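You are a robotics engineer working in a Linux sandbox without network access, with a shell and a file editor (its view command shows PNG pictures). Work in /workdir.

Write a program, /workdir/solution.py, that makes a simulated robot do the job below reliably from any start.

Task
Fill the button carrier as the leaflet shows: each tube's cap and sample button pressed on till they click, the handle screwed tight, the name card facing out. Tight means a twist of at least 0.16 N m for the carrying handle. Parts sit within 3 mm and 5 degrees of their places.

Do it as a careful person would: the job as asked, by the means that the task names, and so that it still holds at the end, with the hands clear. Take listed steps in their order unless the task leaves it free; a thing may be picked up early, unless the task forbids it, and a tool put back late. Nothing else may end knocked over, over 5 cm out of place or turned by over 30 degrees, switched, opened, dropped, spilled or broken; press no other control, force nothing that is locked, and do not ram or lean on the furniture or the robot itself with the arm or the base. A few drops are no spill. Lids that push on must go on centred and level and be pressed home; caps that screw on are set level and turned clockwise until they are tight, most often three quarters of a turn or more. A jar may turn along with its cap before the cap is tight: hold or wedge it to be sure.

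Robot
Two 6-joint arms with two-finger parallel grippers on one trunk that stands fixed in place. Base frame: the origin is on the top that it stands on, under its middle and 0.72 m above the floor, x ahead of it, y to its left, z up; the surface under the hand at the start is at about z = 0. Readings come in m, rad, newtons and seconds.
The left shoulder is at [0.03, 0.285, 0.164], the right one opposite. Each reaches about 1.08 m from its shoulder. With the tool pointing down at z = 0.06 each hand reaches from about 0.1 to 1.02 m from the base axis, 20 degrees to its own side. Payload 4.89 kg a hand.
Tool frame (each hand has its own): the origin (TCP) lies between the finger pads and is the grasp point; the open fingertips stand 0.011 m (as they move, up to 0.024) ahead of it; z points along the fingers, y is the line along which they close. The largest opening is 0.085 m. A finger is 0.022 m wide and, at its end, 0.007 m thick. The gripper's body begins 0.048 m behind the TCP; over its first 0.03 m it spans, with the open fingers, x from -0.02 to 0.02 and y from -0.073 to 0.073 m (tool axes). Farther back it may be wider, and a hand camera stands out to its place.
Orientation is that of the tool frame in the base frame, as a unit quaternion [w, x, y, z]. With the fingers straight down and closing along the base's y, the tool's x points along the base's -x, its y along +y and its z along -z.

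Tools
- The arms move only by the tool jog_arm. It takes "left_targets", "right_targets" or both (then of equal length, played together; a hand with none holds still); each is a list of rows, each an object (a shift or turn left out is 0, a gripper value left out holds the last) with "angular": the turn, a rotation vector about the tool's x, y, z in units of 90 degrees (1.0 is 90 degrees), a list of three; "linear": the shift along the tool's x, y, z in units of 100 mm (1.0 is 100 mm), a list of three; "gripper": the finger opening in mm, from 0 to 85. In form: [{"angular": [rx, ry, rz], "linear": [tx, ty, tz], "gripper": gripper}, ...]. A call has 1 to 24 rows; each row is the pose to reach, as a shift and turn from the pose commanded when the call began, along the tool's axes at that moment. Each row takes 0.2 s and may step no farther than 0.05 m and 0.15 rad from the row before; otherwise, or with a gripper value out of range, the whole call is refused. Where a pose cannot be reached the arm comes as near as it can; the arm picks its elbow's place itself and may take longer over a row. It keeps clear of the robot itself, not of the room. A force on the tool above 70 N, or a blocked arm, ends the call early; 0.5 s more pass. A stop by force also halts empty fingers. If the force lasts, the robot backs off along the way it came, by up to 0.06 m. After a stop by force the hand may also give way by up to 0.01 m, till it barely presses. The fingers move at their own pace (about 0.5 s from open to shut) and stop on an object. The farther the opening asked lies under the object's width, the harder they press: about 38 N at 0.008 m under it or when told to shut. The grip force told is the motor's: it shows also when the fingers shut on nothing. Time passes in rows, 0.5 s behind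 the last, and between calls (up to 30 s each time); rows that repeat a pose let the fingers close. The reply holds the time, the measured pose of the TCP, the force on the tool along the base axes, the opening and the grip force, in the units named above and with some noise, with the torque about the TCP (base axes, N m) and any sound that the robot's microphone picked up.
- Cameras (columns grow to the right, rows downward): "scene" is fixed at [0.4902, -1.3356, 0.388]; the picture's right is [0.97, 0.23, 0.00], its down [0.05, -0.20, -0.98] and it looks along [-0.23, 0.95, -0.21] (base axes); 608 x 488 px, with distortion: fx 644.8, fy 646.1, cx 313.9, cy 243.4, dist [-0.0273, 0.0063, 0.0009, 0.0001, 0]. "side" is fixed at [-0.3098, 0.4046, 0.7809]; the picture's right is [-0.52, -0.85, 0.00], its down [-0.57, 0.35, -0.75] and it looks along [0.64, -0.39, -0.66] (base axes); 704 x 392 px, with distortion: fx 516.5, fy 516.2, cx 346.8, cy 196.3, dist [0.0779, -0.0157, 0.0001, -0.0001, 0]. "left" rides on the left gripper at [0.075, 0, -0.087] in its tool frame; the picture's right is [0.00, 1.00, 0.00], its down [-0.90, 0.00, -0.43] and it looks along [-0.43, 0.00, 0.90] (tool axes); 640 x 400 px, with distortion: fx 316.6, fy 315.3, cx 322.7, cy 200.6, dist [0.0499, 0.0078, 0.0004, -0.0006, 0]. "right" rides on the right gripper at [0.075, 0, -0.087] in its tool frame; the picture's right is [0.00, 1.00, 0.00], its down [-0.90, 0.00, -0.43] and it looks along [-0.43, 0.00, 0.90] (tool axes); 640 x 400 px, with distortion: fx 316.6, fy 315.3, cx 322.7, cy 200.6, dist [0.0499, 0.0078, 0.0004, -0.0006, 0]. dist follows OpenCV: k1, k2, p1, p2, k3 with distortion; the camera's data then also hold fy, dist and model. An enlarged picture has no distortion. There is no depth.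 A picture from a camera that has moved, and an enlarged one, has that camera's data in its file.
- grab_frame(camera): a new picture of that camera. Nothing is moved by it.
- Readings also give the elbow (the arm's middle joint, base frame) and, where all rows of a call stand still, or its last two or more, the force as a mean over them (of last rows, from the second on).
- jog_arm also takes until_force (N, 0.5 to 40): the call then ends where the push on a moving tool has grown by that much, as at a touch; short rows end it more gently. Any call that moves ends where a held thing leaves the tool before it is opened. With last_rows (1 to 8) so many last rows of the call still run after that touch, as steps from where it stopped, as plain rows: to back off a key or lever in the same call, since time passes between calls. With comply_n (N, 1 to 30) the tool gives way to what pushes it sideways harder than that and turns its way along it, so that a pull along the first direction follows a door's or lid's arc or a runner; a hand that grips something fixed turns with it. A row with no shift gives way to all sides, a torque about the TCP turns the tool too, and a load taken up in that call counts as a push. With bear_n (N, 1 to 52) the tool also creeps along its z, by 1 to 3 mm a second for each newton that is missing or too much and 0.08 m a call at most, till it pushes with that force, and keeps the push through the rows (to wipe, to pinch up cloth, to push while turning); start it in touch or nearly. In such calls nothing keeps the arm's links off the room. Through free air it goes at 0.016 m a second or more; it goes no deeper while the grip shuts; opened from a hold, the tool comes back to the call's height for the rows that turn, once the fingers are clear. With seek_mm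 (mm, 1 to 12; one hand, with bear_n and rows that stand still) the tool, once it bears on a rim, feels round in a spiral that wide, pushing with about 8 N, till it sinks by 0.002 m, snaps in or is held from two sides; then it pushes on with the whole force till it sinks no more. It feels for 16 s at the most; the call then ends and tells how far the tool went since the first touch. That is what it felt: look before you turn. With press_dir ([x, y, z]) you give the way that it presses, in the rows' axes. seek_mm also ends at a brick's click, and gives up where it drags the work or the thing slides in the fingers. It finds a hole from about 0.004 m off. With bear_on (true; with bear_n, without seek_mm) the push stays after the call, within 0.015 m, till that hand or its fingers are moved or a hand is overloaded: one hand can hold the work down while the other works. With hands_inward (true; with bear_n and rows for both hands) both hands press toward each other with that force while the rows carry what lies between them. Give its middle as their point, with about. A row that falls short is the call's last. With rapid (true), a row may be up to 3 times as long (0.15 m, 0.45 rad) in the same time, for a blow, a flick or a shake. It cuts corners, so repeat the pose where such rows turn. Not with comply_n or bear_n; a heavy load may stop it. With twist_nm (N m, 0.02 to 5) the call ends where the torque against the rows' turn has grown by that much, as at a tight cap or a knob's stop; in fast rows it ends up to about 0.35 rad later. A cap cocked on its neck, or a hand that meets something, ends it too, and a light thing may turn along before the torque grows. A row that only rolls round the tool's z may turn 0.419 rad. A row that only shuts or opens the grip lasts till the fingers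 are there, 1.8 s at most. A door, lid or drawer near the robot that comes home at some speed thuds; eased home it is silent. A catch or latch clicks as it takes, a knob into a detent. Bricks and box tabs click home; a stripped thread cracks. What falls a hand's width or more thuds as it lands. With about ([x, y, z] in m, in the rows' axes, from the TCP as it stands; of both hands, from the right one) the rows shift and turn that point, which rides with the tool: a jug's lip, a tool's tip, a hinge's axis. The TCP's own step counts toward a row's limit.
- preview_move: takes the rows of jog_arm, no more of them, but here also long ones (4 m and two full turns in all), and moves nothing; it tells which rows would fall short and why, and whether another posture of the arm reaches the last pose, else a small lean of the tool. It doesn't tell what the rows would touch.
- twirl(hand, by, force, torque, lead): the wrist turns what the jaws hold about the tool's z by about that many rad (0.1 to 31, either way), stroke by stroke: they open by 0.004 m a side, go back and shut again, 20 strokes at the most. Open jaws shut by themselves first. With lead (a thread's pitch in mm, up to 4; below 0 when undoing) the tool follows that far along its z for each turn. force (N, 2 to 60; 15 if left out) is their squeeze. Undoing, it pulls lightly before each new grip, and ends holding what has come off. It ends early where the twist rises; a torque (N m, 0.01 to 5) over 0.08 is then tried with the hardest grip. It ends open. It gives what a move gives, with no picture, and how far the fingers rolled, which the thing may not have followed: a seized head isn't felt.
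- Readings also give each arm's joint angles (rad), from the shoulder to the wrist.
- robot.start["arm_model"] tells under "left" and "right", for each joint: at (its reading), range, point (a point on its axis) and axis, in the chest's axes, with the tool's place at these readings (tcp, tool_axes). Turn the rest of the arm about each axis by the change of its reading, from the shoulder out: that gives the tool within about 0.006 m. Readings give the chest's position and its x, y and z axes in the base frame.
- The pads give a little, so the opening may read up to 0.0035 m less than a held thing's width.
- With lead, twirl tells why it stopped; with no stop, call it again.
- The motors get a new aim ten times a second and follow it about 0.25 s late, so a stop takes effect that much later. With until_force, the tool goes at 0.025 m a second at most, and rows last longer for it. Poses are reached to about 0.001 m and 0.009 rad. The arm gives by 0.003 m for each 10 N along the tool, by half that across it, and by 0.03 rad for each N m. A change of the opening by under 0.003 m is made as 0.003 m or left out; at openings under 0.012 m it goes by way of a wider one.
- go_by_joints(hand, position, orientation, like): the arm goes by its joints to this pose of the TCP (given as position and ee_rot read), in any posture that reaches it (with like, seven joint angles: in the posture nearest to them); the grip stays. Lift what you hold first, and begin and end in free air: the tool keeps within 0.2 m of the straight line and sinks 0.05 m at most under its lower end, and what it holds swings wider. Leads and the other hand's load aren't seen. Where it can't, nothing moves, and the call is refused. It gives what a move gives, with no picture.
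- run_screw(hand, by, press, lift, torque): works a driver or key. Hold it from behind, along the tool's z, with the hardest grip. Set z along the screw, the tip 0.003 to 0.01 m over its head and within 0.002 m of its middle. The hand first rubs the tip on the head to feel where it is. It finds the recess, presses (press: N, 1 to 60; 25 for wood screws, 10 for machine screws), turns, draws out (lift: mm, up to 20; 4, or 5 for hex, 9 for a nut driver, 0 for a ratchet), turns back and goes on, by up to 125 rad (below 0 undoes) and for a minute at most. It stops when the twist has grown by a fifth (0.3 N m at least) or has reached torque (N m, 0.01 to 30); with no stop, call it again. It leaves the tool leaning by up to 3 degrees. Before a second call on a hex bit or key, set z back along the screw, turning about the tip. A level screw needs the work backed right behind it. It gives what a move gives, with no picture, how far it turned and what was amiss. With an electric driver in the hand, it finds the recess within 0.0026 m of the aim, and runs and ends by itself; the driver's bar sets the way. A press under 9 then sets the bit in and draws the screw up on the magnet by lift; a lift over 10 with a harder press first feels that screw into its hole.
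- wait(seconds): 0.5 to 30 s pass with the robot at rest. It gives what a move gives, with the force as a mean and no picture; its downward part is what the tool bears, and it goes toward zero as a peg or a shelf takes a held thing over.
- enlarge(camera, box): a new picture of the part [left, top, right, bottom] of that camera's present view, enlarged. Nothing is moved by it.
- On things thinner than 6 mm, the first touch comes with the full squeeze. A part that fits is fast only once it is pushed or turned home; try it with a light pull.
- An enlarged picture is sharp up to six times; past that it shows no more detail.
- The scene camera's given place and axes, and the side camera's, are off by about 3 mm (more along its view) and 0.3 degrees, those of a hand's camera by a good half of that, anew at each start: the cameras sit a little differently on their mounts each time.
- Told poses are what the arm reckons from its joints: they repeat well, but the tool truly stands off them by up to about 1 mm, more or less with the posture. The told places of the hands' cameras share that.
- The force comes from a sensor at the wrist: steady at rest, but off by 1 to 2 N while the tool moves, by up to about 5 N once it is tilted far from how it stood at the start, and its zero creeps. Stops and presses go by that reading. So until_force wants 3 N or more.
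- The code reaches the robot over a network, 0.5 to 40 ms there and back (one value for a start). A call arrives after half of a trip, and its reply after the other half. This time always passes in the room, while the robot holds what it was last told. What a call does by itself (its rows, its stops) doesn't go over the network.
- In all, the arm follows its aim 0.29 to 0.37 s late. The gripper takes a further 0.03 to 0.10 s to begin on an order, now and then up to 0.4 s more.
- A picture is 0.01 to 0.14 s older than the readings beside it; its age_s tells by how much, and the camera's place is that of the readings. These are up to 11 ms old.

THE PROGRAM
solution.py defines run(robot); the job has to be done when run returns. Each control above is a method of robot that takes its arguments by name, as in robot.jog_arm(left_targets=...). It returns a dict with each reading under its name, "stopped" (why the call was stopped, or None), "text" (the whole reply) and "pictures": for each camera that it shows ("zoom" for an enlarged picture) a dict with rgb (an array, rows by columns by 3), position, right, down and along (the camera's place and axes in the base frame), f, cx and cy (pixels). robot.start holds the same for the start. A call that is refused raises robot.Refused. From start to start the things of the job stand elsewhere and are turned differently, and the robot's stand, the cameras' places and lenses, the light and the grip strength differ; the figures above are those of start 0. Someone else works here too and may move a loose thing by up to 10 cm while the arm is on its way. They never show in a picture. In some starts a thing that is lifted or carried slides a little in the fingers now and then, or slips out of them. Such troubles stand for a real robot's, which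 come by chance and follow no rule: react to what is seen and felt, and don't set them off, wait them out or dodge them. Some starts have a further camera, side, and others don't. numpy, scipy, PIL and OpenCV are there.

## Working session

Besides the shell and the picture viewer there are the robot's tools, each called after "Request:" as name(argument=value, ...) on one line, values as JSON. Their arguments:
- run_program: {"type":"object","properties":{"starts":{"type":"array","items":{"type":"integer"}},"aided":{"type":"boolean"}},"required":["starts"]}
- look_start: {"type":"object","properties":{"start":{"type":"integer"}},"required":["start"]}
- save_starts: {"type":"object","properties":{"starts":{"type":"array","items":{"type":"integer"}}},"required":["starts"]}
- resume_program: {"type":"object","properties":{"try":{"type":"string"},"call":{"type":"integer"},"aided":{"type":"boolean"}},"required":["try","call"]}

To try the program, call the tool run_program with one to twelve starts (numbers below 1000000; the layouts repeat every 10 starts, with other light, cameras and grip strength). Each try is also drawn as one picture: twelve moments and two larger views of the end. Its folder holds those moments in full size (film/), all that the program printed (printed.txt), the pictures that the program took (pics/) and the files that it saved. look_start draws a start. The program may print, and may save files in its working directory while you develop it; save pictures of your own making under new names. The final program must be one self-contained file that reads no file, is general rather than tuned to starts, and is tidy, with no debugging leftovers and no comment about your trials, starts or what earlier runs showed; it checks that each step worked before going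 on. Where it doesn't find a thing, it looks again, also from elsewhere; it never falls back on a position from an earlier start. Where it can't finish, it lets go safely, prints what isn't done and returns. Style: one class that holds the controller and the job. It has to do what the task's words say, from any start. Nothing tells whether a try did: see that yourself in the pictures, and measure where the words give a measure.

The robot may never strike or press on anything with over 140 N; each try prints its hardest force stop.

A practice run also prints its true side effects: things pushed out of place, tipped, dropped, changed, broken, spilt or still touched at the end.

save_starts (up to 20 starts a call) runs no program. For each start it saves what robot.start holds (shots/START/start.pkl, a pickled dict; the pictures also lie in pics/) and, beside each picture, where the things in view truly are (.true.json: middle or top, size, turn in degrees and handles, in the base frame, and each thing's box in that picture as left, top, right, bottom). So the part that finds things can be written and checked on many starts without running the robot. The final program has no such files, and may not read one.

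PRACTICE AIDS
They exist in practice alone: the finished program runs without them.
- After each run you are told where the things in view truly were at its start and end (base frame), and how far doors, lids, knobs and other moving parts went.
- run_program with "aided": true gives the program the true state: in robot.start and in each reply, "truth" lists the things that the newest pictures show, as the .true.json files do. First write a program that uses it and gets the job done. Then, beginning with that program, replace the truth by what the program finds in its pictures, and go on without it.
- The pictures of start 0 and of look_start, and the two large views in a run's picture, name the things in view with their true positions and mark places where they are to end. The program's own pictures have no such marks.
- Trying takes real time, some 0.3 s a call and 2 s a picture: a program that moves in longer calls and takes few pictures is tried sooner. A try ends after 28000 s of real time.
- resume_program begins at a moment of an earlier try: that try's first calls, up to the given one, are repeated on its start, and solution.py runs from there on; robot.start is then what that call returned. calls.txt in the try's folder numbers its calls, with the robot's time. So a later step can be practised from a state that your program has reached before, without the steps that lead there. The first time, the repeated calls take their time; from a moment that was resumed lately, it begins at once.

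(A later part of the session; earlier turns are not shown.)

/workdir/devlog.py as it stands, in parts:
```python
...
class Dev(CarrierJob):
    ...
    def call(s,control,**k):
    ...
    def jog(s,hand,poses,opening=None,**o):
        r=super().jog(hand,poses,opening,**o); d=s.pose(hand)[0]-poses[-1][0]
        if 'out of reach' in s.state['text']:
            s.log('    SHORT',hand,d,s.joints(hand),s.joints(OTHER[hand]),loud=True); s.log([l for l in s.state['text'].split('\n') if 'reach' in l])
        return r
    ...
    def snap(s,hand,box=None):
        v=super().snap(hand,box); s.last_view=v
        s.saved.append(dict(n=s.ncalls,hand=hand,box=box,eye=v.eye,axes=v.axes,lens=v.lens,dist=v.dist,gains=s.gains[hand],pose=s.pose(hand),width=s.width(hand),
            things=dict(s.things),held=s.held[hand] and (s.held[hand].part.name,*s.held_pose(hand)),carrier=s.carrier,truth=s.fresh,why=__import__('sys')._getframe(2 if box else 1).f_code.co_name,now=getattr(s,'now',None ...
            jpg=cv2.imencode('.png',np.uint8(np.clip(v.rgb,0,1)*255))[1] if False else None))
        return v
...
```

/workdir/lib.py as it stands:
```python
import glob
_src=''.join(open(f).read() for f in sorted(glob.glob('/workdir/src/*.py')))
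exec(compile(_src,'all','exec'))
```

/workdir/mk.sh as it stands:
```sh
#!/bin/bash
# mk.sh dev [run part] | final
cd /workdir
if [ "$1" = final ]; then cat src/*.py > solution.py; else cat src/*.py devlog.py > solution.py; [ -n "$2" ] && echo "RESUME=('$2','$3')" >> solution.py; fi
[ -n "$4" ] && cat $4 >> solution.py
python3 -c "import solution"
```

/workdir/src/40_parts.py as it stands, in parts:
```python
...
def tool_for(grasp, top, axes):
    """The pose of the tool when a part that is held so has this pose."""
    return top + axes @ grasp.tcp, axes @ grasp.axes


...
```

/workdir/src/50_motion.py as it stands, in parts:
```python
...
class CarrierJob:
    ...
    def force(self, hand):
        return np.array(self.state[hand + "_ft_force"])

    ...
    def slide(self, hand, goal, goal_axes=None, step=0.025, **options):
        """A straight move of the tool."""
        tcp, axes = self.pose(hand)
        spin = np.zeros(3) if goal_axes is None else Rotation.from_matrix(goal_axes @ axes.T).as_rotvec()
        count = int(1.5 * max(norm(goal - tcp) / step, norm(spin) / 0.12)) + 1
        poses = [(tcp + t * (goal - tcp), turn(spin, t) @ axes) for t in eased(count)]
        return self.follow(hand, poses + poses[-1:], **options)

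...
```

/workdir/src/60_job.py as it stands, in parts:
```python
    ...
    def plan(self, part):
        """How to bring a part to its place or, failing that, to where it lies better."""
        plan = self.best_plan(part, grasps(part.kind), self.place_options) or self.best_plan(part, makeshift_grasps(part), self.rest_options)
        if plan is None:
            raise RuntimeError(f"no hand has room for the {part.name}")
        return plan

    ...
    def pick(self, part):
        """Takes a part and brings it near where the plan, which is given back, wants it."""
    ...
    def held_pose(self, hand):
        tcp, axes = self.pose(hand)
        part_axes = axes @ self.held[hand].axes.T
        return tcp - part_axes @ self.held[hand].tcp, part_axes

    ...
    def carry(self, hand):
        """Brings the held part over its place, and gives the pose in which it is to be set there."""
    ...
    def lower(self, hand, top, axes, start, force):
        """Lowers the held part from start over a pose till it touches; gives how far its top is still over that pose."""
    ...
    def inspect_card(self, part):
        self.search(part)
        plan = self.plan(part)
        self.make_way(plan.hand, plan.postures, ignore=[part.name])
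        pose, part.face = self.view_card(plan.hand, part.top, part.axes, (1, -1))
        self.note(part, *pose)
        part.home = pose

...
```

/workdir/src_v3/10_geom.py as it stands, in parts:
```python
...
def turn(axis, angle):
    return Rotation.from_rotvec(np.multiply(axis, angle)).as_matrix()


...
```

```bash
cd /workdir; sed -n 341,660p src/60_job.py; cat devlog.py
```

```text
        return plan

    def take_hold(self, hand, part, top, part_axes):
        """Notes that the hand holds a part, which is in this pose now."""
        tcp, axes = self.pose(hand)
        balls = part_balls(part.kind)
        balls[:, :3] = (top + balls[:, :3] @ part_axes.T - tcp) @ axes
        self.held[hand] = SimpleNamespace(part=part, tcp=(tcp - top) @ part_axes, axes=part_axes.T @ axes, balls=balls)

    def held_pose(self, hand):
        tcp, axes = self.pose(hand)
        part_axes = axes @ self.held[hand].axes.T
        return tcp - part_axes @ self.held[hand].tcp, part_axes

    def check_grip(self, hand):
        """Makes sure that the part is in the fingers; if it isn't, the hand lets go and clears the place."""
        part = self.held[hand].part
        if not -min(0.004, HOLD[part.kind].width / 2) < self.width(hand) - HOLD[part.kind].width < 0.002:
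            self.release(hand)
            part.fallen = True
            raise RuntimeError(f"the {part.name} is not in the fingers")

    def check_hold(self, hand):
        """Sees whether the upright part has slid in the fingers."""
        part, (top, axes) = self.held[hand].part, self.held_pose(hand)
        if part.kind != "card":
            slide = find_slide(self.snap_at(hand, top, 0.03), part.kind, top, axes[:, 2], self.pose(hand)[1][:, 1])
            self.take_hold(hand, part, top + slide, axes)
        self.check_grip(hand)

    def bring(self, hand, targets):
        """Brings the held part over the best of these targets, and gives that pose."""
        part = self.held[hand].part
        for _ in range(3):
            poses, q, cost = targets(hand, self.held[hand], part)
            best = np.nan_to_num(cost + 3 * np.abs(q[-1] - self.joints(hand)) @ LEVER, nan=np.inf, posinf=np.inf).argmin()
            if cost[best] == np.inf or not self.make_way(hand, q[-1:, best]):
                break
            arrived = np.abs(q[-1, best] - self.joints(hand)) @ LEVER < 0.01 or self.go(hand, q[-1, best])
            self.check_grip(hand)
            if arrived:
                return poses[best]
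        raise RuntimeError(f"there is no room to set the {part.name} down")

    def carry(self, hand):
        """Brings the held part over its place, and gives the pose in which it is to be set there."""
        part, searched = self.held[hand].part, False
        for _ in range(4):
            top, axes = self.bring(hand, self.place_options)
            planned, yaw = self.seat(part), self.carrier[2]
            seat = self.sight_seat(hand, part)
            if seat is None and not searched:
                self.search_carrier()
                searched = True
            elif seat is None or norm(seat - planned) < 0.008:
                self.check_hold(hand)
                return top + (0 if seat is None else seat - planned), turn(Z, self.carrier[2] - yaw) @ axes
        raise RuntimeError(f"the {part.name} doesn't get to its place")

    def sight_seat(self, hand, part):
        """Measures from close by where the top of a part has to go; None if that place doesn't show."""
        seat = self.seat(part)
        if part.kind in ("cap", "button"):
            below = {"cap": "tube", "button": "cap"}[part.kind]
            top = at(seat, HOLD[below].seated)
            top = fit_round(self.snap_at(hand, top, 0.035), below, top)
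            return None if top is None else at(top, seat[2])
        tcp, axes = self.pose(hand)
        blinds = [solid(tcp + axes @ ball[:3], rounding=ball[3]) for ball in gripper_balls(self.width(hand))]
        blinds += part_solids(part.kind, *self.held_pose(hand)) + [s for p in self.parts.values() for s in self.things.get(p.name, [])]
        place = fit_carrier(self.snap(hand), self.carrier, blinds)
        if place is None:
            return None
        if part.kind == "card" and norm((place - self.carrier) * [1, 1, 0.1]) < 0.004:
            # Little of the carrier shows from here, so the earlier measure keeps half its weight.
            place = (place + self.carrier) / 2
        self.note_carrier(place)
        return self.seat(part)

    def check_card(self, hand):
        """Has the other hand's camera see how far the card has slid and turned in the fingers."""
        self.slide(hand, self.pose(hand)[0] + 0.08 * Z)
        self.check_grip(hand)
        part, grip, (top, axes) = self.held[hand].part, self.pose(hand)[0] + tip_of(0.0) * self.pose(hand)[1][:, 2], self.held_pose(hand)
        (seen, seen_axes), _ = self.view_card(OTHER[hand], top, axes, (1, -1), (1, 2, 0))
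        turned = grip + seen_axes @ ((top - grip) @ axes)
        self.take_hold(hand, part, at(turned, seen[2]), seen_axes)

    # -- setting down

    def lower(self, hand, top, axes, start, force):
        """Lowers the held part from start over a pose till it touches; gives how far its top is still over that pose."""
        tcp, tool = tool_for(self.held[hand], top, axes)
        self.slide(hand, tcp + start * Z, tool, step=0.012, until_force=force)
        if not self.state["stopped"]:
            self.slide(hand, tcp - 0.006 * Z, tool, step=0.004, until_force=force)
        self.check_grip(hand)
        return self.held_pose(hand)[0][2] - top[2]

    def set_in(self, hand):
        """Lowers the held part into its place, a little to the side where it stops short; False if it doesn't go in."""
        top, axes = self.carry(hand)
        start, force, inside, count = ENTRY[self.held[hand].part.kind]
        for aside in TRIES[:count]:
            over = self.lower(hand, top + turn(Z, self.carrier[2]) @ aside, axes, start, force)
            if -0.004 < over < inside:
                return True
            start = max(over, inside) + 0.004
            self.slide(hand, self.pose(hand)[0] + (start - over) * Z)
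        self.slide(hand, self.pose(hand)[0] + 0.02 * Z, step=0.012)
        return False

    def set_aside(self, hand):
        """Puts the held part down gently where there is room."""
        self.held[hand].part.fallen = True
        self.lower(hand, *self.bring(hand, self.rest_options), 0.015, 3)
        self.release(hand)

    def release(self, hand):
        part, pose = self.held[hand].part, self.held_pose(hand)
        self.set_fingers(hand, HOLD[part.kind].loose)
        self.held[hand] = None
        self.note(part, *pose)
        self.slide(hand, self.pose(hand)[0] + LIFT * Z, step=0.015)

    def see_seated(self, hand, part, over=0.0):
        """Checks that a round part stands in its place, and gives the middle of its top."""
        top = self.seat(part) + over * Z
        view = self.snap_at(hand, top, 0.04)
        seen = fit_round(view, part.kind, top)
        if seen is None:
            part.placed, part.fallen = False, True
            raise RuntimeError(f"the {part.name} is not in its place")
        return seen

    def upright_over(self, point, rise, width, ignore):
        """Brings a hand over a point with its fingers straight down, and gives the hand and its axes."""
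        grasp = SimpleNamespace(tcp=np.zeros(3), axes=DOWN)
        for hand in self.nearest_hands(point):
            q, cost = self.options(hand, grasp, [(point, axes) for axes in YAWS], (0 * Z, rise * Z), width, ignore)
            best = np.nan_to_num(cost + np.abs(q[-1] - self.joints(hand)) @ LEVER, nan=np.inf, posinf=np.inf).argmin()
            if cost[best] < np.inf and self.make_way(hand, q[-1:, best]) and self.go(hand, q[-1, best]):
                if abs(self.width(hand) - width) > 0.003:
                    self.set_fingers(hand, width)
                return hand, YAWS[best] @ DOWN
        raise RuntimeError("no hand has room over the carrier")

    def press_home(self, part):
        """Presses a cap or a button with the shut fingertips, harder and harder till it clicks."""
        tip, stack = tip_of(0.0), [p.name for p in self.parts.values() if p.colour == part.colour]
        hand, axes = self.upright_over(self.seat(part) + tip * Z, 0.04, HOLD[part.kind].loose, stack)
        tcp = at(self.see_seated(hand, part, 0.001), HOLD[part.kind].seated + tip)
        self.set_fingers(hand, 0.0)
        self.slide(hand, tcp + 0.012 * Z, axes, until_force=5)
        self.slide(hand, tcp - 0.004 * Z, axes, step=0.003, until_force=5)
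        level = self.state["stopped"] and self.pose(hand)[0][2] < tcp[2] + 0.003
        for force in (15, 28, 40, 52):
            if level and not self.clicked:
                self.jog(hand, [self.pose(hand)] * 4, bear_n=force)
        self.slide(hand, tcp + 0.035 * Z, axes)
        if not self.clicked:
            part.placed, part.fallen = bool(level), not level
            raise RuntimeError(f"the {part.name} doesn't click")

    def screw_tight(self, part):
        """Runs the handle down its stud, then turns on till the twist is there."""
        grasp = grasps("handle")[0]
        hand, axes = self.upright_over(self.seat(part) + grasp.tcp, 0.055, HOLD["handle"].open, [part.name])
        top = self.see_seated(hand, part, 0.005)
        self.slide(hand, top + grasp.tcp + 0.03 * Z, axes)
        if not self.slide(hand, top + grasp.tcp, axes, step=0.008, until_force=6):
            raise RuntimeError("something is in the way of the fingers at the handle")
        for _ in range(5):
            if self.call("twirl", hand=hand, by=12, force=15, torque=0.07, lead=1.25)["stopped"]:
                break
        twist = 0
        for _ in range(3):
            self.call("twirl", hand=hand, by=0.7, force=30, torque=1.5 * TIGHT, lead=1.25)
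            twist = self.try_twist(hand)
            if twist > 1.1 * TIGHT:
                break
        self.slide(hand, self.pose(hand)[0] + 0.06 * Z, step=0.015)
        if twist < TIGHT:
            raise RuntimeError(f"the handle takes a twist of only {twist:.2f} N m")

    def try_twist(self, hand):
        """Turns the knob on in small steps, and gives the twist that it then bears."""
        idle, twists = self.state[hand + "_torque"][2], []
        self.set_fingers(hand, 0.0)
        while len(twists) < 12 and (len(twists) < 2 or min(twists[-2:]) < 1.3 * TIGHT):
            self.call("jog_arm", **{hand + "_targets": [{"angular": [0, 0, 0.01]}] * 2})
            twists.append(self.state[hand + "_torque"][2] - idle)
        self.set_fingers(hand, HOLD["handle"].loose)
        return np.mean(twists[-2:])

    # -- the job

    def view_card(self, hand, top, axes, sides, free=(0, 1, 2)):
        """Looks at the card's face from the first of these sides that the hand can; gives its pose and its printed side."""
        middle = top - 0.02 * Z
        for side, aside in itertools.product(sides, (0, 0.5, -0.5)):
            if self.look_at(hand, middle, 0.25, unit(aside * axes[:, 1] - 0.6 * side * axes[:, 0] - Z)):
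                view = self.snap_at(hand, middle, 0.065)
                pose, slant = fit_card(view, top, axes, free), unit(view.eye - middle) @ axes[:, 0]
                if pose is not None and abs(slant) > 0.25:
                    return pose, np.sign(slant) * (1 if shows_print(view, *pose) else -1)
        raise RuntimeError("the card can't be made out")

    def inspect_card(self, part):
        self.search(part)
        plan = self.plan(part)
        self.make_way(plan.hand, plan.postures, ignore=[part.name])
        pose, part.face = self.view_card(plan.hand, part.top, part.axes, (1, -1))
        self.note(part, *pose)
        part.home = pose

    def see_card(self, hand, part):
        """Checks that the card stands in its holder with its name facing out."""
        seat, axes = self.seat(part), turn(Z, self.carrier[2])
        part.placed, part.fallen = False, True
        (top, seen), face = self.view_card(hand, seat, axes, [-1])
        if face > 0 or norm(top - seat) > 0.004 or abs(seen[:, 1] @ axes[:, 0]) > 0.07:
            raise RuntimeError("the card doesn't stand right in its holder")
        part.placed = True

    def is_seated(self, part):
        """Whether a part was last seen in its place."""
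        miss = part.top - self.seat(part)
        return norm(miss[:2]) < 0.004 and abs(miss[2]) < ENTRY[part.kind][2] and part.axes[2, 2] > 0.99

    def put(self, part):
        """Brings a part into its place and lets go of it there; one that lies badly is righted first."""
        for _ in range(4):
            if part.kind == "card":
                self.inspect_card(part)
            plan = self.pick(part)
            hand, self.clicked = plan.hand, False
            if not plan.direct:
                self.set_aside(hand)
                self.search(part)
                continue
            inside = self.set_in(hand)
            if not inside and part.kind == "card":
                self.check_card(hand)
                inside = self.set_in(hand)
            if not inside:
                raise RuntimeError(f"the {part.name} doesn't go in")
            self.release(hand)
            part.placed = True
            if part.kind == "tube":
                self.see_seated(hand, part)
            elif part.kind == "card":
                self.see_card(hand, part)
            return
        raise RuntimeError(f"the {part.name} can't be righted")

    def let_go(self):
        """Frees the hands of what they hold."""
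        for hand in HANDS:
            with contextlib.suppress(RuntimeError):
                if self.held[hand]:
                    self.set_aside(hand)

    def fit(self, part):
        """Does one part's step, again if it goes wrong."""
        self.clicked = False
        for attempt in range(5):
            if attempt and not part.placed:
                self.search(part)
                part.placed = self.is_seated(part)
            try:
                if not part.placed:
                    self.put(part)
                if part.kind == "handle":
                    self.screw_tight(part)
                elif part.kind in ("cap", "button"):
                    self.press_home(part)
                self.note_carrier(self.carrier)
                part.done = True
                return
            except (RuntimeError, self.robot.Refused) as trouble:
                print("Trying again:", trouble)
                self.let_go()
        raise RuntimeError(f"the {part.name} can't be fitted")

    def steps(self):
        return [self.parts[kind, colour] for kind in HOLD for colour in (self.layout if kind in COLOURED else [None])]

    def do(self):
        try:
            if self.layout is None:
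                self.survey()
            for part in self.steps():
                below = [p for p in self.steps()[:self.steps().index(part)] if p.colour == part.colour and p.colour]
                if not part.done and all(p.done for p in below) and not any(self.held.values()):
                    try:
                        self.fit(part)
                    except RuntimeError as trouble:
                        print("Left out:", trouble)
        except (RuntimeError, self.robot.Refused) as trouble:
            print("Stopped:", trouble)
        left = [part.name for part in self.parts.values() if not part.done]
        if left:
            print("Not done:", ", ".join(left))
        for hand in HANDS:
            if self.pose(hand)[0][2] < 0.25:
                self.go(hand, PARKED[1])


def run(robot):
    CarrierJob(robot).do()


# ======== development only
import pickle, os, glob, time, functools
def fmt(x):
    if isinstance(x,np.ndarray): return '('+' '.join(f'{v*1e3:.1f}' if x.size==3 and np.abs(x).max()<0.8 else f'{v:.2f}' for v in x.ravel())+')' if x.size<9 else 'R'
    if isinstance(x,(float,np.floating)): return f'{x:.4g}'
    if isinstance(x,(tuple,list)): return '['+' '.join(fmt(v) for v in x)+']'
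    if isinstance(x,SimpleNamespace): return getattr(x,'name','ns')
    return str(x)
TN={'tube':'%s button tube','cap':'%s cap','button':'%s sample button'}
class Dev(CarrierJob):
    ncalls=0; npics=0; LOG=None
    def __init__(s,robot):
        P=robot.start.setdefault('pictures',{})
        for h in HANDS:
            if h not in P: P[h]=robot.grab_frame(camera=h)['pictures'][h]
        super().__init__(robot); s.tr={t['name']:t for t in robot.start.get('truth',[])}; s.saved=[]
        Dev.LOG=open('log.txt','w')
    def log(s,*a,loud=False):
        line=f"[{s.state['time']:.0f}|{s.ncalls}] "+' '.join(fmt(x) for x in a); print(line,file=Dev.LOG,flush=True)
        if loud and (a[0].strip() in('END','TROUBLE','twist','SHORT','STOP')): print(line[:110])
    def call(s,control,**k):
        r=super().call(control,**k); s.ncalls+=1
        if r.get('pictures') and control in('grab_frame','enlarge'): 
            s.fresh={t['name']:t for t in r.get('truth',[])}
            cur=getattr(s,'now','') or ''; cur={'card':'name card'}.get(cur,cur.replace(' tube',' button tube').replace('button','sample button') if cur.endswith('button') else cur.replace(' tube',' button tube'))
            for n,t in s.fresh.items():
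                o=s.tr.get(n)
                if o and n!=cur and not getattr(s,'was',None)==n and (norm(np.subtract(o['centre'],t['centre']))>0.003 or abs(o.get('tilt',0)-t.get('tilt',0))>4):
                    s.log('    MOVED',n,np.array(o['centre']),np.array(t['centre']),t.get('tilt'),loud=t['centre'][2]>0.001)
                s.tr[n]=t
            if cur not in s.fresh: s.tr.pop(cur,None)
        st=r.get('stopped')
        if r.get('heard'): s.log('    heard',r['heard'],loud='snap' not in str(r['heard']))
        if st and 'as much as was asked' not in st and 'twist at' not in st: s.log('    STOP',control,st[:150],loud=True)
        if control=='twirl': s.log('    twirl',k['by'],r.get('fingers rolled'),st,s.pose(k['hand'])[0])
        return r
    def jog(s,hand,poses,opening=None,**o):
        r=super().jog(hand,poses,opening,**o); d=s.pose(hand)[0]-poses[-1][0]
        if 'out of reach' in s.state['text']:
            s.log('    SHORT',hand,d,s.joints(hand),s.joints(OTHER[hand]),loud=True); s.log([l for l in s.state['text'].split('\n') if 'reach' in l])
        return r
    def set_fingers(s,h,o):
        r=super().set_fingers(h,o); s.log('    fingers',o*1e3,r*1e3,s.state[h+'_finger_force']); return r
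    def snap(s,hand,box=None):
        v=super().snap(hand,box); s.last_view=v
        s.saved.append(dict(n=s.ncalls,hand=hand,box=box,eye=v.eye,axes=v.axes,lens=v.lens,dist=v.dist,gains=s.gains[hand],pose=s.pose(hand),width=s.width(hand),
            things=dict(s.things),held=s.held[hand] and (s.held[hand].part.name,*s.held_pose(hand)),carrier=s.carrier,truth=s.fresh,why=__import__('sys')._getframe(2 if box else 1).f_code.co_name,now=getattr(s,'now',None),
            jpg=cv2.imencode('.png',np.uint8(np.clip(v.rgb,0,1)*255))[1] if False else None))
        return v
    def truth(s,p):
        t=s.fresh.get('name card' if p.kind=='card' else TN.get(p.kind,'%s')%p.colour)
        return t
    def off(s,p,top,axes):
        t=s.truth(p)
        if not t: return 'no truth'
        h={'tube':0.0475,'cap':0.0093,'button':0.0063,'card':0.025}[p.kind]
        return ['truth-exp',np.array(t['centre'])-(top-h*axes[:,2]),'tilt',t.get('tilt'),'yaw',t.get('yaw')]
    def plan(s,p):
        t=time.time(); r=super().plan(p); s.log('  plan',r.hand,r.direct,'cost',r.cost,'tilt',round(float(np.degrees(np.arcsin(np.clip(r.grasp.axes[2,0],-1,1))))),r.grasp.tcp,round(time.time()-t,1),loud=p.fallen); return r
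    def spot(s,h,p):
        r=super().spot(h,p); s.log('  spot',r and r[0]-p.top,(fit_card.last[1:] if p.kind=='card' else refit_fallen.last if p.fallen else getattr(fit_round,'last',[0])[1:]),r and s.off(p,*r),loud=r is None or p.fallen); return r
    def check_hold(s,h):
        p=s.held[h].part; a=s.held_pose(h)
        super().check_hold(h); b=s.held_pose(h); d=(b[0]-a[0])@s.pose(h)[1]; o=s.off(p,*a)
        s.log('  hold',s.width(h),s.state[h+'_finger_force'],'moved',d,getattr(find_slide,'last',0),o,loud=norm(d)>0.002 or (o!='no truth' and norm(o[1])>0.003))
    def sight_seat(s,h,p):
        a=s.seat(p); r=super().sight_seat(h,p); s.log('  seat',r,None if r is None else r-a,fit_round.last[1:] if p.kind in('cap','button') else fit_carrier.last,loud=r is None); return r
    def lower(s,h,top,axes,start,force):
        r=super().lower(h,top,axes,start,force); s.log('  lower',r*1e3,(s.held_pose(h)[0]-top),s.force(h),bool(s.state['stopped']),loud=r>ENTRY[s.held[h].part.kind][2]); return r
    def see_seated(s,h,p,over=0.0):
        r=super().see_seated(h,p,over); s.log('  seated',r-s.seat(p),fit_round.last[1:],s.off(p,r,np.eye(3))); return r
    def view_card(s,h,top,axes,sides,*a):
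        r=super().view_card(h,top,axes,sides,*a); s.log('  card',r[0][0]-top,r[1],shows_print.last,fit_card.last[1],s.off(s.parts['card',None],*r[0]),loud=True); return r
    def try_twist(s,h):
        r=super().try_twist(h); s.log('  twist',r,loud=True); return r
    def search(s,p):
        s.log('  search',p,p.top,p.fallen,loud=True); super().search(p); s.log('  found',p.top,'tilt',round(float(np.degrees(np.arccos(np.clip(p.axes[2,2],-1,1))))),s.off(p,p.top,p.axes),loud=True)
    def let_go(s):
        s.log('  TROUBLE',__import__('sys').exc_info()[1]); super().let_go()
    def search_carrier(s,first=()):
        super().search_carrier(first); s.log('  carrier',s.carrier)
    def survey(s):
        tr=dict(s.tr); super().survey(); s.log('survey',s.layout,s.wall,s.correction['left'][:3],s.correction['right'][:3])
        for p in s.parts.values():
            t=s.tr.get('name card' if p.kind=='card' else TN.get(p.kind,'%s')%p.colour); e=None if not t or p.top is None else norm((p.top-t['centre'])[:2])
            s.log('  ',p,p.top,e and e*1e3,loud=p.top is None or bool(e and e>0.006))
    def fit(s,p):
        s.now=p.name; s.log('FIT',p)
        pickle.dump({k:v for k,v in vars(s).items() if k not in('robot','state','saved','last_view','cameras')},open(f'ck_{p.name.replace(" ","_")}_{s.ncalls}.pkl','wb'))
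        super().fit(p)
        if p.name==STOP_AFTER: raise RuntimeError('enough')
    def __setattr__(s,k,v):
        if k=='located': s.log('  located',v[0],v[2:],loud=True)
        object.__setattr__(s,k,v)
def run(robot):
    j=Dev(robot)
    if RESUME:
        vars(j).update(pickle.load(open(glob.glob(f'/workdir/runs/{RESUME[0]}*/**/ck_{RESUME[1]}_*.pkl',recursive=True)[0],'rb')))
    try: j.do(); j.log('END',[p.name for p in j.parts.values() if not p.done],loud=True); extra(j)
    finally: pickle.dump(j.saved,open('views.pkl','wb'))
def extra(j):
    p=j.parts['card',None]; j.call('enlarge',camera='scene',box=[200,150,440,340]); j.log('card',j.truth(p),j.carrier and j.seat(p) if False else '')
RESUME=None
STOP_AFTER=None
```

```bash
cd /workdir; cat lg.sh; cat x.py | head -60; cat t53.py; cat rv.py; ls runs | tail -15; ls runs/032_start53 | head -50; grep -n "FIT card" -A60 runs/032_start50/log.txt | cut -c1-200 | head -40
```

```text
#!/bin/bash
# condensed log: lg.sh RUN_START
grep -v "fingers [0-9]\|heard.*snap\|twirl" /workdir/runs/$1*/log.txt | awk '/FIT/{if(t)printf "%s",b; b=""; t=0} /TROUBLE|MOVED|STOP|SHORT|None None|search [^c]|search cap/{t=1} {b=b $0 "\n"} END{if(t)printf "%s",b}' | sed 's/truth-exp //; s/ yaw [-0-9]*//; s/  */ /g' | cut -c1-130 | awk '/ lower /{n++; if(n>2) next} !/ lower /{n=0} {print}'
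_do=Dev.do
def do(s):
    for p in s.parts.values():
        if p.home: s.note_stand(p)
    p=s.parts['button','purple']; p.fallen=True
    s.search(p); _do(s)
Dev.do=do
STOP_AFTER='purple button'
_fit=Dev.fit
def fit(s,p):
    if p.name=='purple button': _fit(s,p)
Dev.fit=fit
from dry import *
import glob
np.set_printoptions(precision=2,suppress=True,linewidth=190)
def load(run,name):
    start=pickle.load(open('shots/1/start.pkl','rb')); j=Fake(start)
    ck=pickle.load(open(glob.glob(f'runs/{run}*/**/ck_{name}*.pkl',recursive=True)[0],'rb')); vars(j).update(ck)
    for h in HANDS: j.jog(h,[tuple(x[0] for x in forward(h,PARKED[1])[:2])])
    return j
if __name__=='__main__':
  j=load('031_start31','purple_button'); p=j.parts['button','purple']
  for top in ((0.276,-0.2206,0),(0.305,0.1876,0.018)):
    j.note(p,np.array(top),turn(Y,np.pi))
    for g in makeshift_grasps(p):
        if norm(g.tcp[:2])<0.1:
          for hand in HANDS:
            starts=[(p.top,p.axes@a) for a in YAWS]
            _,c=j.options(hand,g,starts,np.linspace(0*Z,LIFT*Z,4),HOLD['button'].open,[p.name])
            poses,q,rc=j.rest_options(hand,g,p)
            tilt=np.degrees(np.arcsin((p.axes@g.axes)[2,0]))
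            if abs(tilt)>40: print(hand,'tilt %.0f'%tilt,g.tcp*1e3,'pick %.2f'%c.min(),'rest %.2f'%rc.min())
from lib import *
import pickle,json,glob,os
from PIL import Image
np.set_printoptions(precision=1,suppress=True,linewidth=190)
def load(run):
    d=sorted(glob.glob(f'/workdir/runs/{run}*'))[0]; S=pickle.load(open(d+'/views.pkl','rb'))
    F=[f for f in sorted(glob.glob(d+'/pics/*.png'),key=lambda f:int(os.path.basename(f).split('_')[0])) if not os.path.basename(f).startswith('000')]
    J=[json.load(open(f[:-4]+'.json')) for f in F]; i=0; out=[]
    for e in S:
        while i<len(F) and not(norm(np.array(J[i]['position'])-e['eye'])<0.008 and abs(J[i]['f']-e['lens'][0,0])<0.01 and norm(np.array(J[i]['along'])-e['axes'][:,2])<0.01): i+=1
        if i==len(F): break
        out.append(SimpleNamespace(**e,file=F[i])); i+=1
    return out
def view(e):
    rgb=cv2.GaussianBlur(np.float32(np.asarray(Image.open(e.file).convert('RGB'))*e.gains/255),(0,0),0.7)
    return SimpleNamespace(rgb=rgb,lens=e.lens,dist=e.dist,eye=e.eye,axes=e.axes)
def draw(v,pts,col=(0,255,0),im=None,k=1):
    if im is None: im=np.ascontiguousarray(cv2.resize(np.uint8(np.clip(v.rgb,0,1)*255),None,fx=k,fy=k,interpolation=cv2.INTER_CUBIC))
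    for u in project(v,pts).reshape(-1,2): cv2.circle(im,tuple(int(x) for x in np.clip(np.rint((u+0.5)*k-0.5),-99,9999)),1,col,-1)
    return im
def save(ims,out,cols=3):
    h=max(i.shape[0] for i in ims); w=max(i.shape[1] for i in ims); W=np.zeros((h*((len(ims)+cols-1)//cols),w*min(cols,len(ims)),3),np.uint8)
    for k,i in enumerate(ims): W[k//cols*h:k//cols*h+i.shape[0],k%cols*w:k%cols*w+i.shape[1]]=i
    Image.fromarray(W).save(out)
def crop(im,v,p,r,k=1):
    u=(project(v,p)*k).astype(int); P=np.pad(im,((r,r),(r,r),(0,0))); u=np.clip(u,0,np.array(im.shape[1::-1])); return P[u[1]:u[1]+2*r,u[0]:u[0]+2*r]
029_start30
029_start31
030_start30
030_start31
031_start31
032_start50
032_start51
032_start52
032_start53
032_start54
032_start55
032_start56
032_start57
032_start58
032_start59
calls.txt
ck_blue_button_336.pkl
ck_blue_cap_193.pkl
ck_blue_tube_58.pkl
ck_card_443.pkl
ck_handle_411.pkl
ck_orange_button_386.pkl
ck_orange_cap_245.pkl
ck_orange_tube_96.pkl
ck_pink_button_268.pkl
ck_pink_cap_112.pkl
ck_pink_tube_11.pkl
ck_purple_button_362.pkl
ck_purple_cap_218.pkl
ck_purple_tube_75.pkl
ck_teal_button_314.pkl
ck_teal_cap_166.pkl
ck_teal_tube_43.pkl
ck_yellow_button_291.pkl
ck_yellow_cap_139.pkl
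ck_yellow_tube_28.pkl
film
film.png
log.txt
pics
printed.txt
solution.py
views.pkl
239:[1015|434] FIT card
240-[1015|434]   search card (99.0 273.0 58.0) False
241-[1022|437]   found (99.0 277.5 58.0) tilt 0 [truth-exp (-0.0 -3.5 0.0) tilt 0 yaw -98]
242-[1022|437]   plan right True cost 1.128 tilt 0 (-0.0 -34.0 11.1) 1.2
243-[1026|439]   card (-0.6 -2.4 0.0) -1 0 1 [truth-exp (0.6 -1.1 0.0) tilt 0 yaw -98]
244-[1026|439]   plan right True cost 1.106 tilt 0 (-0.0 -34.0 11.1) 1.4
245-[1029|440]     fingers 13 13.1 0.1
246-[1034|442]   spot (0.0 0.0 0.0) [1] [truth-exp (0.6 -1.1 0.0) tilt 0 yaw -98]
247-[1040|446]     fingers 0 1.9 24.1
248-[1053|449]   seat (127.1 -24.6 59.0) (-0.2 -0.2 0.0) [0.8403 4.215]
249-[1053|449]   hold 0.0019 25.2 moved (0.0 0.0 0.0) 2.292 [truth-exp (-0.3 -0.6 -0.3) tilt 0 yaw -90]
250-[1057|451]   lower -0.05771 (-0.2 -0.2 -0.1) (-0.30 -0.10 2.40) True
251-[1058|452]     fingers 6 5.1 0.1
252-[1065|455]   card (0.0 -1.3 0.0) -1 0.1415 1 [truth-exp (-0.2 -0.1 0.0) tilt 0 yaw -90]
253-[1070|456] END []
254-[1070|457] card {'name': 'name card', 'centre': [0.127, -0.026, 0.034], 'size': [0.084, 0.002, 0.05], 'yaw': -90.0, 'tilt': 0, 'foot_top_z': [0.009, 0.059]} 
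```

View /workdir/start0/pics/000_side.png

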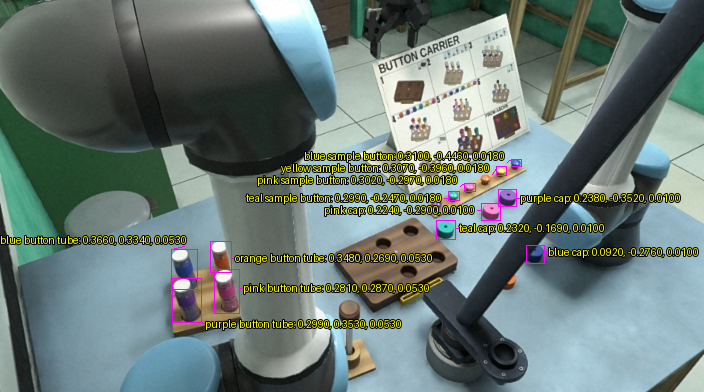

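```bash
cd /workdir; for n in 51 52 53 55 57 58 59; do echo == $n; grep "FIT card" -A22 runs/032_start$n/log.txt | grep -v "fingers\|search\|found" | sed 's/truth-exp //' | cut -c1-140 | head -11; done; cat t54.py
```

```text
== 51
[1029|434] FIT card
[1033|436]   plan right True cost 1.165 tilt 0 (-0.0 -34.0 11.1) 1.6
[1038|438]   card (-0.3 0.6 0.0) -1 0 0.8548 [(-1.7 -1.1 0.0) tilt 0 yaw -75]
[1038|438]   plan right True cost 1.199 tilt 0 (-0.0 -34.0 11.1) 1.5
[1047|442]   spot (0.0 0.0 0.0) [0.9259] [(-1.7 -1.1 0.0) tilt 0 yaw -75]
[1065|449]   seat (126.4 -24.3 59.0) (-0.7 -0.9 0.0) [0.7107 4.191]
[1065|449]   hold 0.002 23.5 moved (0.0 0.0 0.0) 2.275 [(0.4 0.2 0.4) tilt 0 yaw -90]
[1069|451]   lower 11.6 (0.2 0.1 11.6) (-600.0 -400.0 -100.0) True
[1073|454]   lower 0.05232 (-0.1 -0.7 0.1) (-0.50 0.40 0.90) True
[1081|458]   card (0.7 -0.8 0.0) -1 0.1551 1 [(-1.2 -0.8 0.0) tilt 0 yaw -90]
[1086|459] END []
== 52
[1009|435] FIT card
[1016|438]   plan right True cost 1.142 tilt 0 (-0.0 -34.0 11.1) 1.4
[1021|440]   card (0.3 -0.8 0.0) -1 0 0.9839 [(0.2 -0.2 0.0) tilt 0 yaw -97]
[1021|440]   plan right True cost 1.174 tilt 0 (-0.0 -34.0 11.1) 1.5
[1029|443]   spot (0.0 0.0 0.0) [1] [(0.2 -0.2 0.0) tilt 0 yaw -97]
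[1047|450]   seat (126.9 -24.7 59.0) (-0.4 -0.0 0.0) [0.839 4.394]
[1047|450]   hold 0.002 34 moved (0.0 0.0 0.0) 2.273 [(0.2 0.3 -0.4) tilt 0 yaw -90]
[1052|452]   lower 0.3024 (-0.3 -0.0 0.3) (0.00 0.30 1.50) True
[1061|456]   card (-0.3 -0.3 0.0) -1 0.1463 1 [(-0.6 -0.0 0.0) tilt 0 yaw -90]
[1066|457] END []
[1066|458] card {'name': 'name card', 'centre': [0.126, -0.025, 0.034], 'size': [0.084, 0.002, 0.05], 'yaw': -90.0, 'tilt': 0, 'foot_top_z':
== 53
[1075|443] FIT card
[1079|445]   plan right True cost 1.671 tilt 0 (-0.0 -34.0 11.1) 1.6
[1084|447]   card (1.2 2.0 0.0) -1 0 1 [(0.3 0.5 -0.0) tilt 0 yaw -97]
[1084|447]   plan right True cost 1.847 tilt 0 (-0.0 -34.0 11.1) 2.2
[1094|451]   spot (0.0 0.0 0.0) [1] [(0.3 0.5 -0.0) tilt 0 yaw -97]
[1114|458]   seat (126.7 -25.7 59.0) (-0.3 -0.4 0.0) [0.8839 4.435]
[1114|458]   hold 0.002 31.8 moved (0.0 0.0 0.0) 2.55 [(0.2 0.5 0.2) tilt 0 yaw -90]
[1118|460]   lower 9.441 (0.1 0.3 9.4) (-0.50 -0.90 -0.50) True
[1121|463]   lower 12.04 (0.2 0.0 12.0) (100.0 -500.0 400.0) True
[1124|466]   lower 11.79 (0.7 0.8 11.8) (0.60 -0.50 0.80) True
[1128|469]   lower 9.489 (0.9 0.4 9.5) (500.0 -700.0 -400.0) True
== 55
[1045|430] FIT card
[1052|433]   plan right True cost 1.082 tilt 0 (0.0 34.0 11.1) 3.4
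[1058|435]   card (-0.1 0.1 0.0) -1 0 1 [(0.1 -0.1 0.0) tilt 0 yaw -128]
[1058|435]   plan right True cost 1.076 tilt 0 (0.0 34.0 11.1) 2.7
[1066|438]   spot (0.0 0.0 0.0) [0.7857] [(0.1 -0.1 0.0) tilt 0 yaw -128]
[1086|446]   seat (127.1 -25.2 59.0) (-0.2 -0.1 0.0) [0.8732 3.438]
[1086|446]   hold 0.0019 26.3 moved (0.0 0.0 0.0) 2.145 [(0.5 0.4 -0.4) tilt 0 yaw -90]
[1089|448]   lower 12.13 (0.4 0.5 12.1) (0.40 0.30 1.40) True
[1093|451]   lower 11.02 (0.1 -0.1 11.0) (600.0 500.0 200.0) True
[1096|454]   lower 12.02 (-0.1 -0.1 12.0) (500.0 600.0 700.0) True
[1100|457]   lower 9.675 (0.6 0.1 9.7) (0.90 -0.20 0.20) True
== 57
[1213|497] FIT card
[1218|499]   plan right True cost 1.216 tilt 0 (-0.0 -34.0 11.1) 2.2
[1224|501]   card (-0.0 -2.4 0.0) -1 0 1 [(-1.5 0.9 0.0) tilt 0 yaw -97]
[1224|501]   plan right True cost 1.258 tilt 0 (0.0 34.0 11.1) 2.6
[1234|505]   spot (0.0 0.0 0.0) [1] [(-1.5 0.9 0.0) tilt 0 yaw -97]
[1256|513]   seat (127.0 25.1 59.0) (-0.0 0.1 0.0) [0.7222 4.135]
[1256|513]   hold 0.002 14.9 moved (0.0 0.0 0.0) 2.548 [(-0.2 1.0 -0.6) tilt 0 yaw -90]
[1261|515]   lower 0.1175 (0.5 0.2 0.1) (300.0 -700.0 500.0) True
[1269|519]   card (0.5 0.5 0.0) -1 0.1679 1 [(-0.5 0.4 0.0) tilt 0 yaw -90]
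[1275|521] END [blue cap blue button]
[1275|522] card {'name': 'name card', 'centre': [0.127, 0.026, 0.034], 'size': [0.084, 0.002, 0.05], 'yaw': -90.0, 'tilt': 0, 'foot_top_z': 
== 58
[1090|441] FIT card
[1098|444]   plan right True cost 1.224 tilt 0 (0.0 34.0 11.1) 2.4
[1116|449]   card (1.9 -2.0 0.0) -1 0 0.9516 [(-1.9 0.5 0.0) tilt 0 yaw -63]
[1116|449]   plan right True cost 1.167 tilt 0 (0.0 34.0 11.1) 2.5
[1124|452]   spot (0.0 0.0 0.0) [1] [(-1.9 0.5 0.0) tilt 0 yaw -63]
[1142|459]   seat (76.9 73.3 59.0) (0.6 -0.6 0.0) [0.5867 3.517]
[1142|459]   hold 0.002 36.3 moved (0.0 0.0 0.0) 2.747 [(0.1 1.4 0.6) tilt 0 yaw -90]
[1146|461]   lower -0.5389 (-0.4 0.2 -0.5) (-0.70 -1.20 0.90) True
[1157|466]   card (0.5 2.5 0.0) -1 0.1382 1 [(-0.4 -0.8 0.0) tilt 0 yaw -90]
[1164|468] END []
[1164|469] card {'name': 'name card', 'centre': [0.077, 0.075, 0.034], 'size': [0.084, 0.002, 0.05], 'yaw': -90.0, 'tilt': 0, 'foot_top_z': 
== 59
[1319|536] FIT card
[1323|538]   plan right True cost 1.171 tilt 0 (-0.0 -34.0 11.1) 1.4
[1340|543]   card (-0.6 2.1 0.0) -1 0 0.9355 [(0.1 -1.6 0.0) tilt 0 yaw -54]
[1340|543]   plan right True cost 1.164 tilt 0 (-0.0 -34.0 11.1) 1.6
[1349|547]   spot (0.0 0.0 0.0) [0.9595] [(0.1 -1.6 0.0) tilt 0 yaw -54]
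[1371|555]   seat (127.9 -24.6 59.0) (-0.2 -0.1 0.0) [0.8167 3.846]
[1371|555]   hold 0.0019 28 moved (0.0 0.0 0.0) 2.459 [(-0.1 -1.1 0.5) tilt 0 yaw -90]
[1375|557]   lower -0.2722 (-0.3 -0.1 -0.3) (-500.0 -500.0 400.0) True
[1384|561]   card (-0.3 -1.3 0.0) -1 0.1389 1 [(-0.7 -0.2 0.0) tilt 0 yaw -90]
[1389|562] END []
[1389|563] card {'name': 'name card', 'centre': [0.127, -0.026, 0.034], 'size': [0.084, 0.002, 0.05], 'yaw': -90.0, 'tilt': 0, 'foot_top_z':
from t53 import *
np.set_printoptions(precision=0,suppress=True,linewidth=190)
j=load('032_start53','card'); p=j.parts['card',None]
obs=j.obstacles(['card']); C=turn(Z,j.carrier[2]); seat=j.seat(p)
ys=np.arange(-56,57,4)
print('          ',ys.astype(float))
for w in (0.002,0.006):
 B=gripper_balls(w)
 for lean in (0,4,8,12):
  for up in (0,0.004,0.008):
    row=[]
    for y in ys:
        L=C@turn(Y,-np.radians(lean)); rim=at(seat,0.021)
        ax=L@pointing_down(np.pi/2); tip=rim+L@[0,y/1e3,0.025+up]; tcp=tip-tip_of(0.002)*ax[:,2]
        P=tcp+B[:,:3]@ax.T
        row.append(min((distance_to(P,obs)-B[:,3]).min(),(distance_to(P,POST)-B[:,3]).min()-0.006))
    print(int(w*1e3),'%2d'%lean,int(up*1e3),'   ',np.array(row)*1e3)
```

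```bash
cd /workdir; cp -r src src_v4; cat > x_card.py <<'EOF'

def tuck_test(s,hand,top,axes,err,depth=0.006,tilt=5,lean=4):
    end=np.sign(s.held[hand].tcp[1]); corner=np.array([0,end*0.042,-0.05]); foot=top+axes@corner+err
    outb,outw=end*axes[:,1],-turn(Z,s.carrier[2])[:,0]
    def pose(p,k=1.0):
        a=turn(np.cross(Z,outw),k*np.radians(lean))@turn(np.cross(Z,outb),k*np.radians(tilt))@axes
        return p-a@corner,a
    def tr(tag):
        s.snap(hand); t=s.fresh.get('name card'); a,b=s.held_pose(hand)
        print(tag,t and (np.round((np.array(t['centre'])-(a-0.025*b[:,2]))*1e3,1),t['tilt'],t['yaw'],t['foot_top_z']))
    B=np.array([outb,outw,Z])
    p=foot-0.008*outb+(0.012-depth)*Z
    over=s.lower(hand,*pose(p+0.006*Z),0.012,5); print('over',round(over*1e3,1),B@s.force(hand))
    s.call('wait',seconds=0.5); f0=s.force(hand); t0=np.array(s.state[hand+'_torque']); tr('in')
    for k in range(1,15):
        q=tool_for(s.held[hand],*pose(p+0.001*k*outb)); s.jog(hand,[q]*3)
        f=B@(s.force(hand)-f0); print(k,np.round(f,1),np.round(B@(s.state[hand+'_torque']-t0),3),np.round(B@(s.pose(hand)[0]-q[0])*1e3,1))
        if f[0]<-4: break
    tr('slid')
    s.slide(hand,s.pose(hand)[0]+0.03*Z); tr('up')
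def put(s,part):
    s.inspect_card(part); plan=s.pick(part); hand=plan.hand
    top,axes=s.carry(hand)
    tuck_test(s,hand,top,axes,0*Z)
    raise SystemExit
Dev.put=put
EOF
./mk.sh dev 032_start53 card x_card.py
```

```text
(no output)
```

Request:
resume_program(try="032_start53", call=443, aided=true)

```text
start 53: the program ran to its end; ended at 1131 s after 34 calls; force stops 0; side effects: tubes card is still touched; picture: runs/033_start53/film.png
truly, at the start (base frame, m): pink button tube middle [0.294, 0.259, 0.053], turned -108.0 degrees; yellow button tube middle [0.339, 0.172, 0.053], turned -108.0 degrees; teal button tube middle [0.273, 0.194, 0.053], turned -108.0 degrees; blue button tube middle [0.381, 0.302, 0.053], turned -108.0 degrees; purple button tube middle [0.315, 0.323, 0.053], turned -108.0 degrees; orange button tube middle [0.36, 0.237, 0.053], turned -108.0 degrees; name card middle [0.168, 0.355, 0.033], turned -97.0 degrees; pink cap middle [0.228, -0.3, 0.01], turned 153.0 degrees; pink sample button middle [0.314, -0.329, 0.018], turned -177.0 degrees; yellow cap middle [0.164, -0.369, 0.01], turned 153.0 degrees; yellow sample button middle [0.32, -0.428, 0.018], turned -177.0 degrees; teal cap middle [0.218, -0.175, 0.01], turned -177.0 degrees; teal sample button middle [0.311, -0.279, 0.018], turned -177.0 degrees; blue cap middle [0.05, -0.219, 0.01], turned -177.0 degrees; blue sample button middle [0.322, -0.478, 0.018], turned -177.0 degrees; purple cap middle [0.225, -0.391, 0.01], turned -177.0 degrees
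truly, at the end (base frame, m): pink button tube middle [0.251, 0.042, 0.056], turned -153.0 degrees; yellow button tube middle [0.251, -0.026, 0.056], turned -141.0 degrees; teal button tube middle [0.252, -0.094, 0.056], turned -138.0 degrees; blue button tube middle [0.167, 0.042, 0.056], turned -168.0 degrees; purple button tube middle [0.167, -0.026, 0.056], turned -107.0 degrees; orange button tube middle [0.168, -0.094, 0.056], turned -113.0 degrees; name card middle [0.124, -0.03, 0.073], turned -90.0 degrees; pink cap middle [0.251, 0.042, 0.101], turned 169.0 degrees; pink sample button middle [0.251, 0.042, 0.111], turned -165.0 degrees; yellow cap middle [0.251, -0.026, 0.101], turned 93.0 degrees; yellow sample button middle [0.251, -0.026, 0.111], turned -161.0 degrees; teal cap middle [0.252, -0.094, 0.101], turned -177.0 degrees; teal sample button middle [0.252, -0.094, 0.111], turned -176.0 degrees; blue cap middle [0.167, 0.042, 0.101], turned -147.0 degrees; blue sample button middle [0.167, 0.042, 0.111], turned -70.0 degrees; purple cap middle [0.167, -0.026, 0.101], turned -161.0 degrees
over -5.7 [ 0.30073936 -0.49955564  0.2       ]
in (array([-0.6, -0.1,  0.1]), 6, -90.0, [0.015, 0.073])
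1 [ 0.3 -0.1  0. ] [ 0.   -0.08  0.02] [-0.1 -0.1 -0.7]
2 [ 0.1  0.3 -0.1] [ 0.04 -0.05 -0.01] [-0.1  0.   0.4]
3 [-0.   0.4  0.1] [ 0.05 -0.03 -0.03] [ 0.1 -0.2  0.1]
4 [-0.6 -1.7 -0.4] [ 0.08 -0.06 -0.02] [-0.1  0.7  0.2]
5 [ 0.  -0.3  0. ] [-0.04 -0.03  0.01] [-0.1 -0.5 -0.8]
6 [ 0.1 -0.7  0.3] [-0.02 -0.02 -0.01] [-0.4 -0.1  0.3]
7 [-0.1 -0.3  0.1] [-0.05 -0.03  0.01] [ 0.3 -0.2  0.4]
8 [-0.1 -1.1  0.2] [-0.01 -0.09  0.02] [0.3 0.7 0.5]
9 [ 0.1 -0.3 -0.1] [-0.01 -0.05  0.  ] [-0.8 -0.3 -0.7]
10 [-6.3 -0.5 -1.6] [-0.019 -0.4    0.02 ] [-1.   0.2  0.5]
slid (array([-0.3,  0.7, -0.4]), 7, -90.0, [0.015, 0.073])
up (array([-0.4,  0.7,  0. ]), 6, -90.0, [0.045, 0.102])
```

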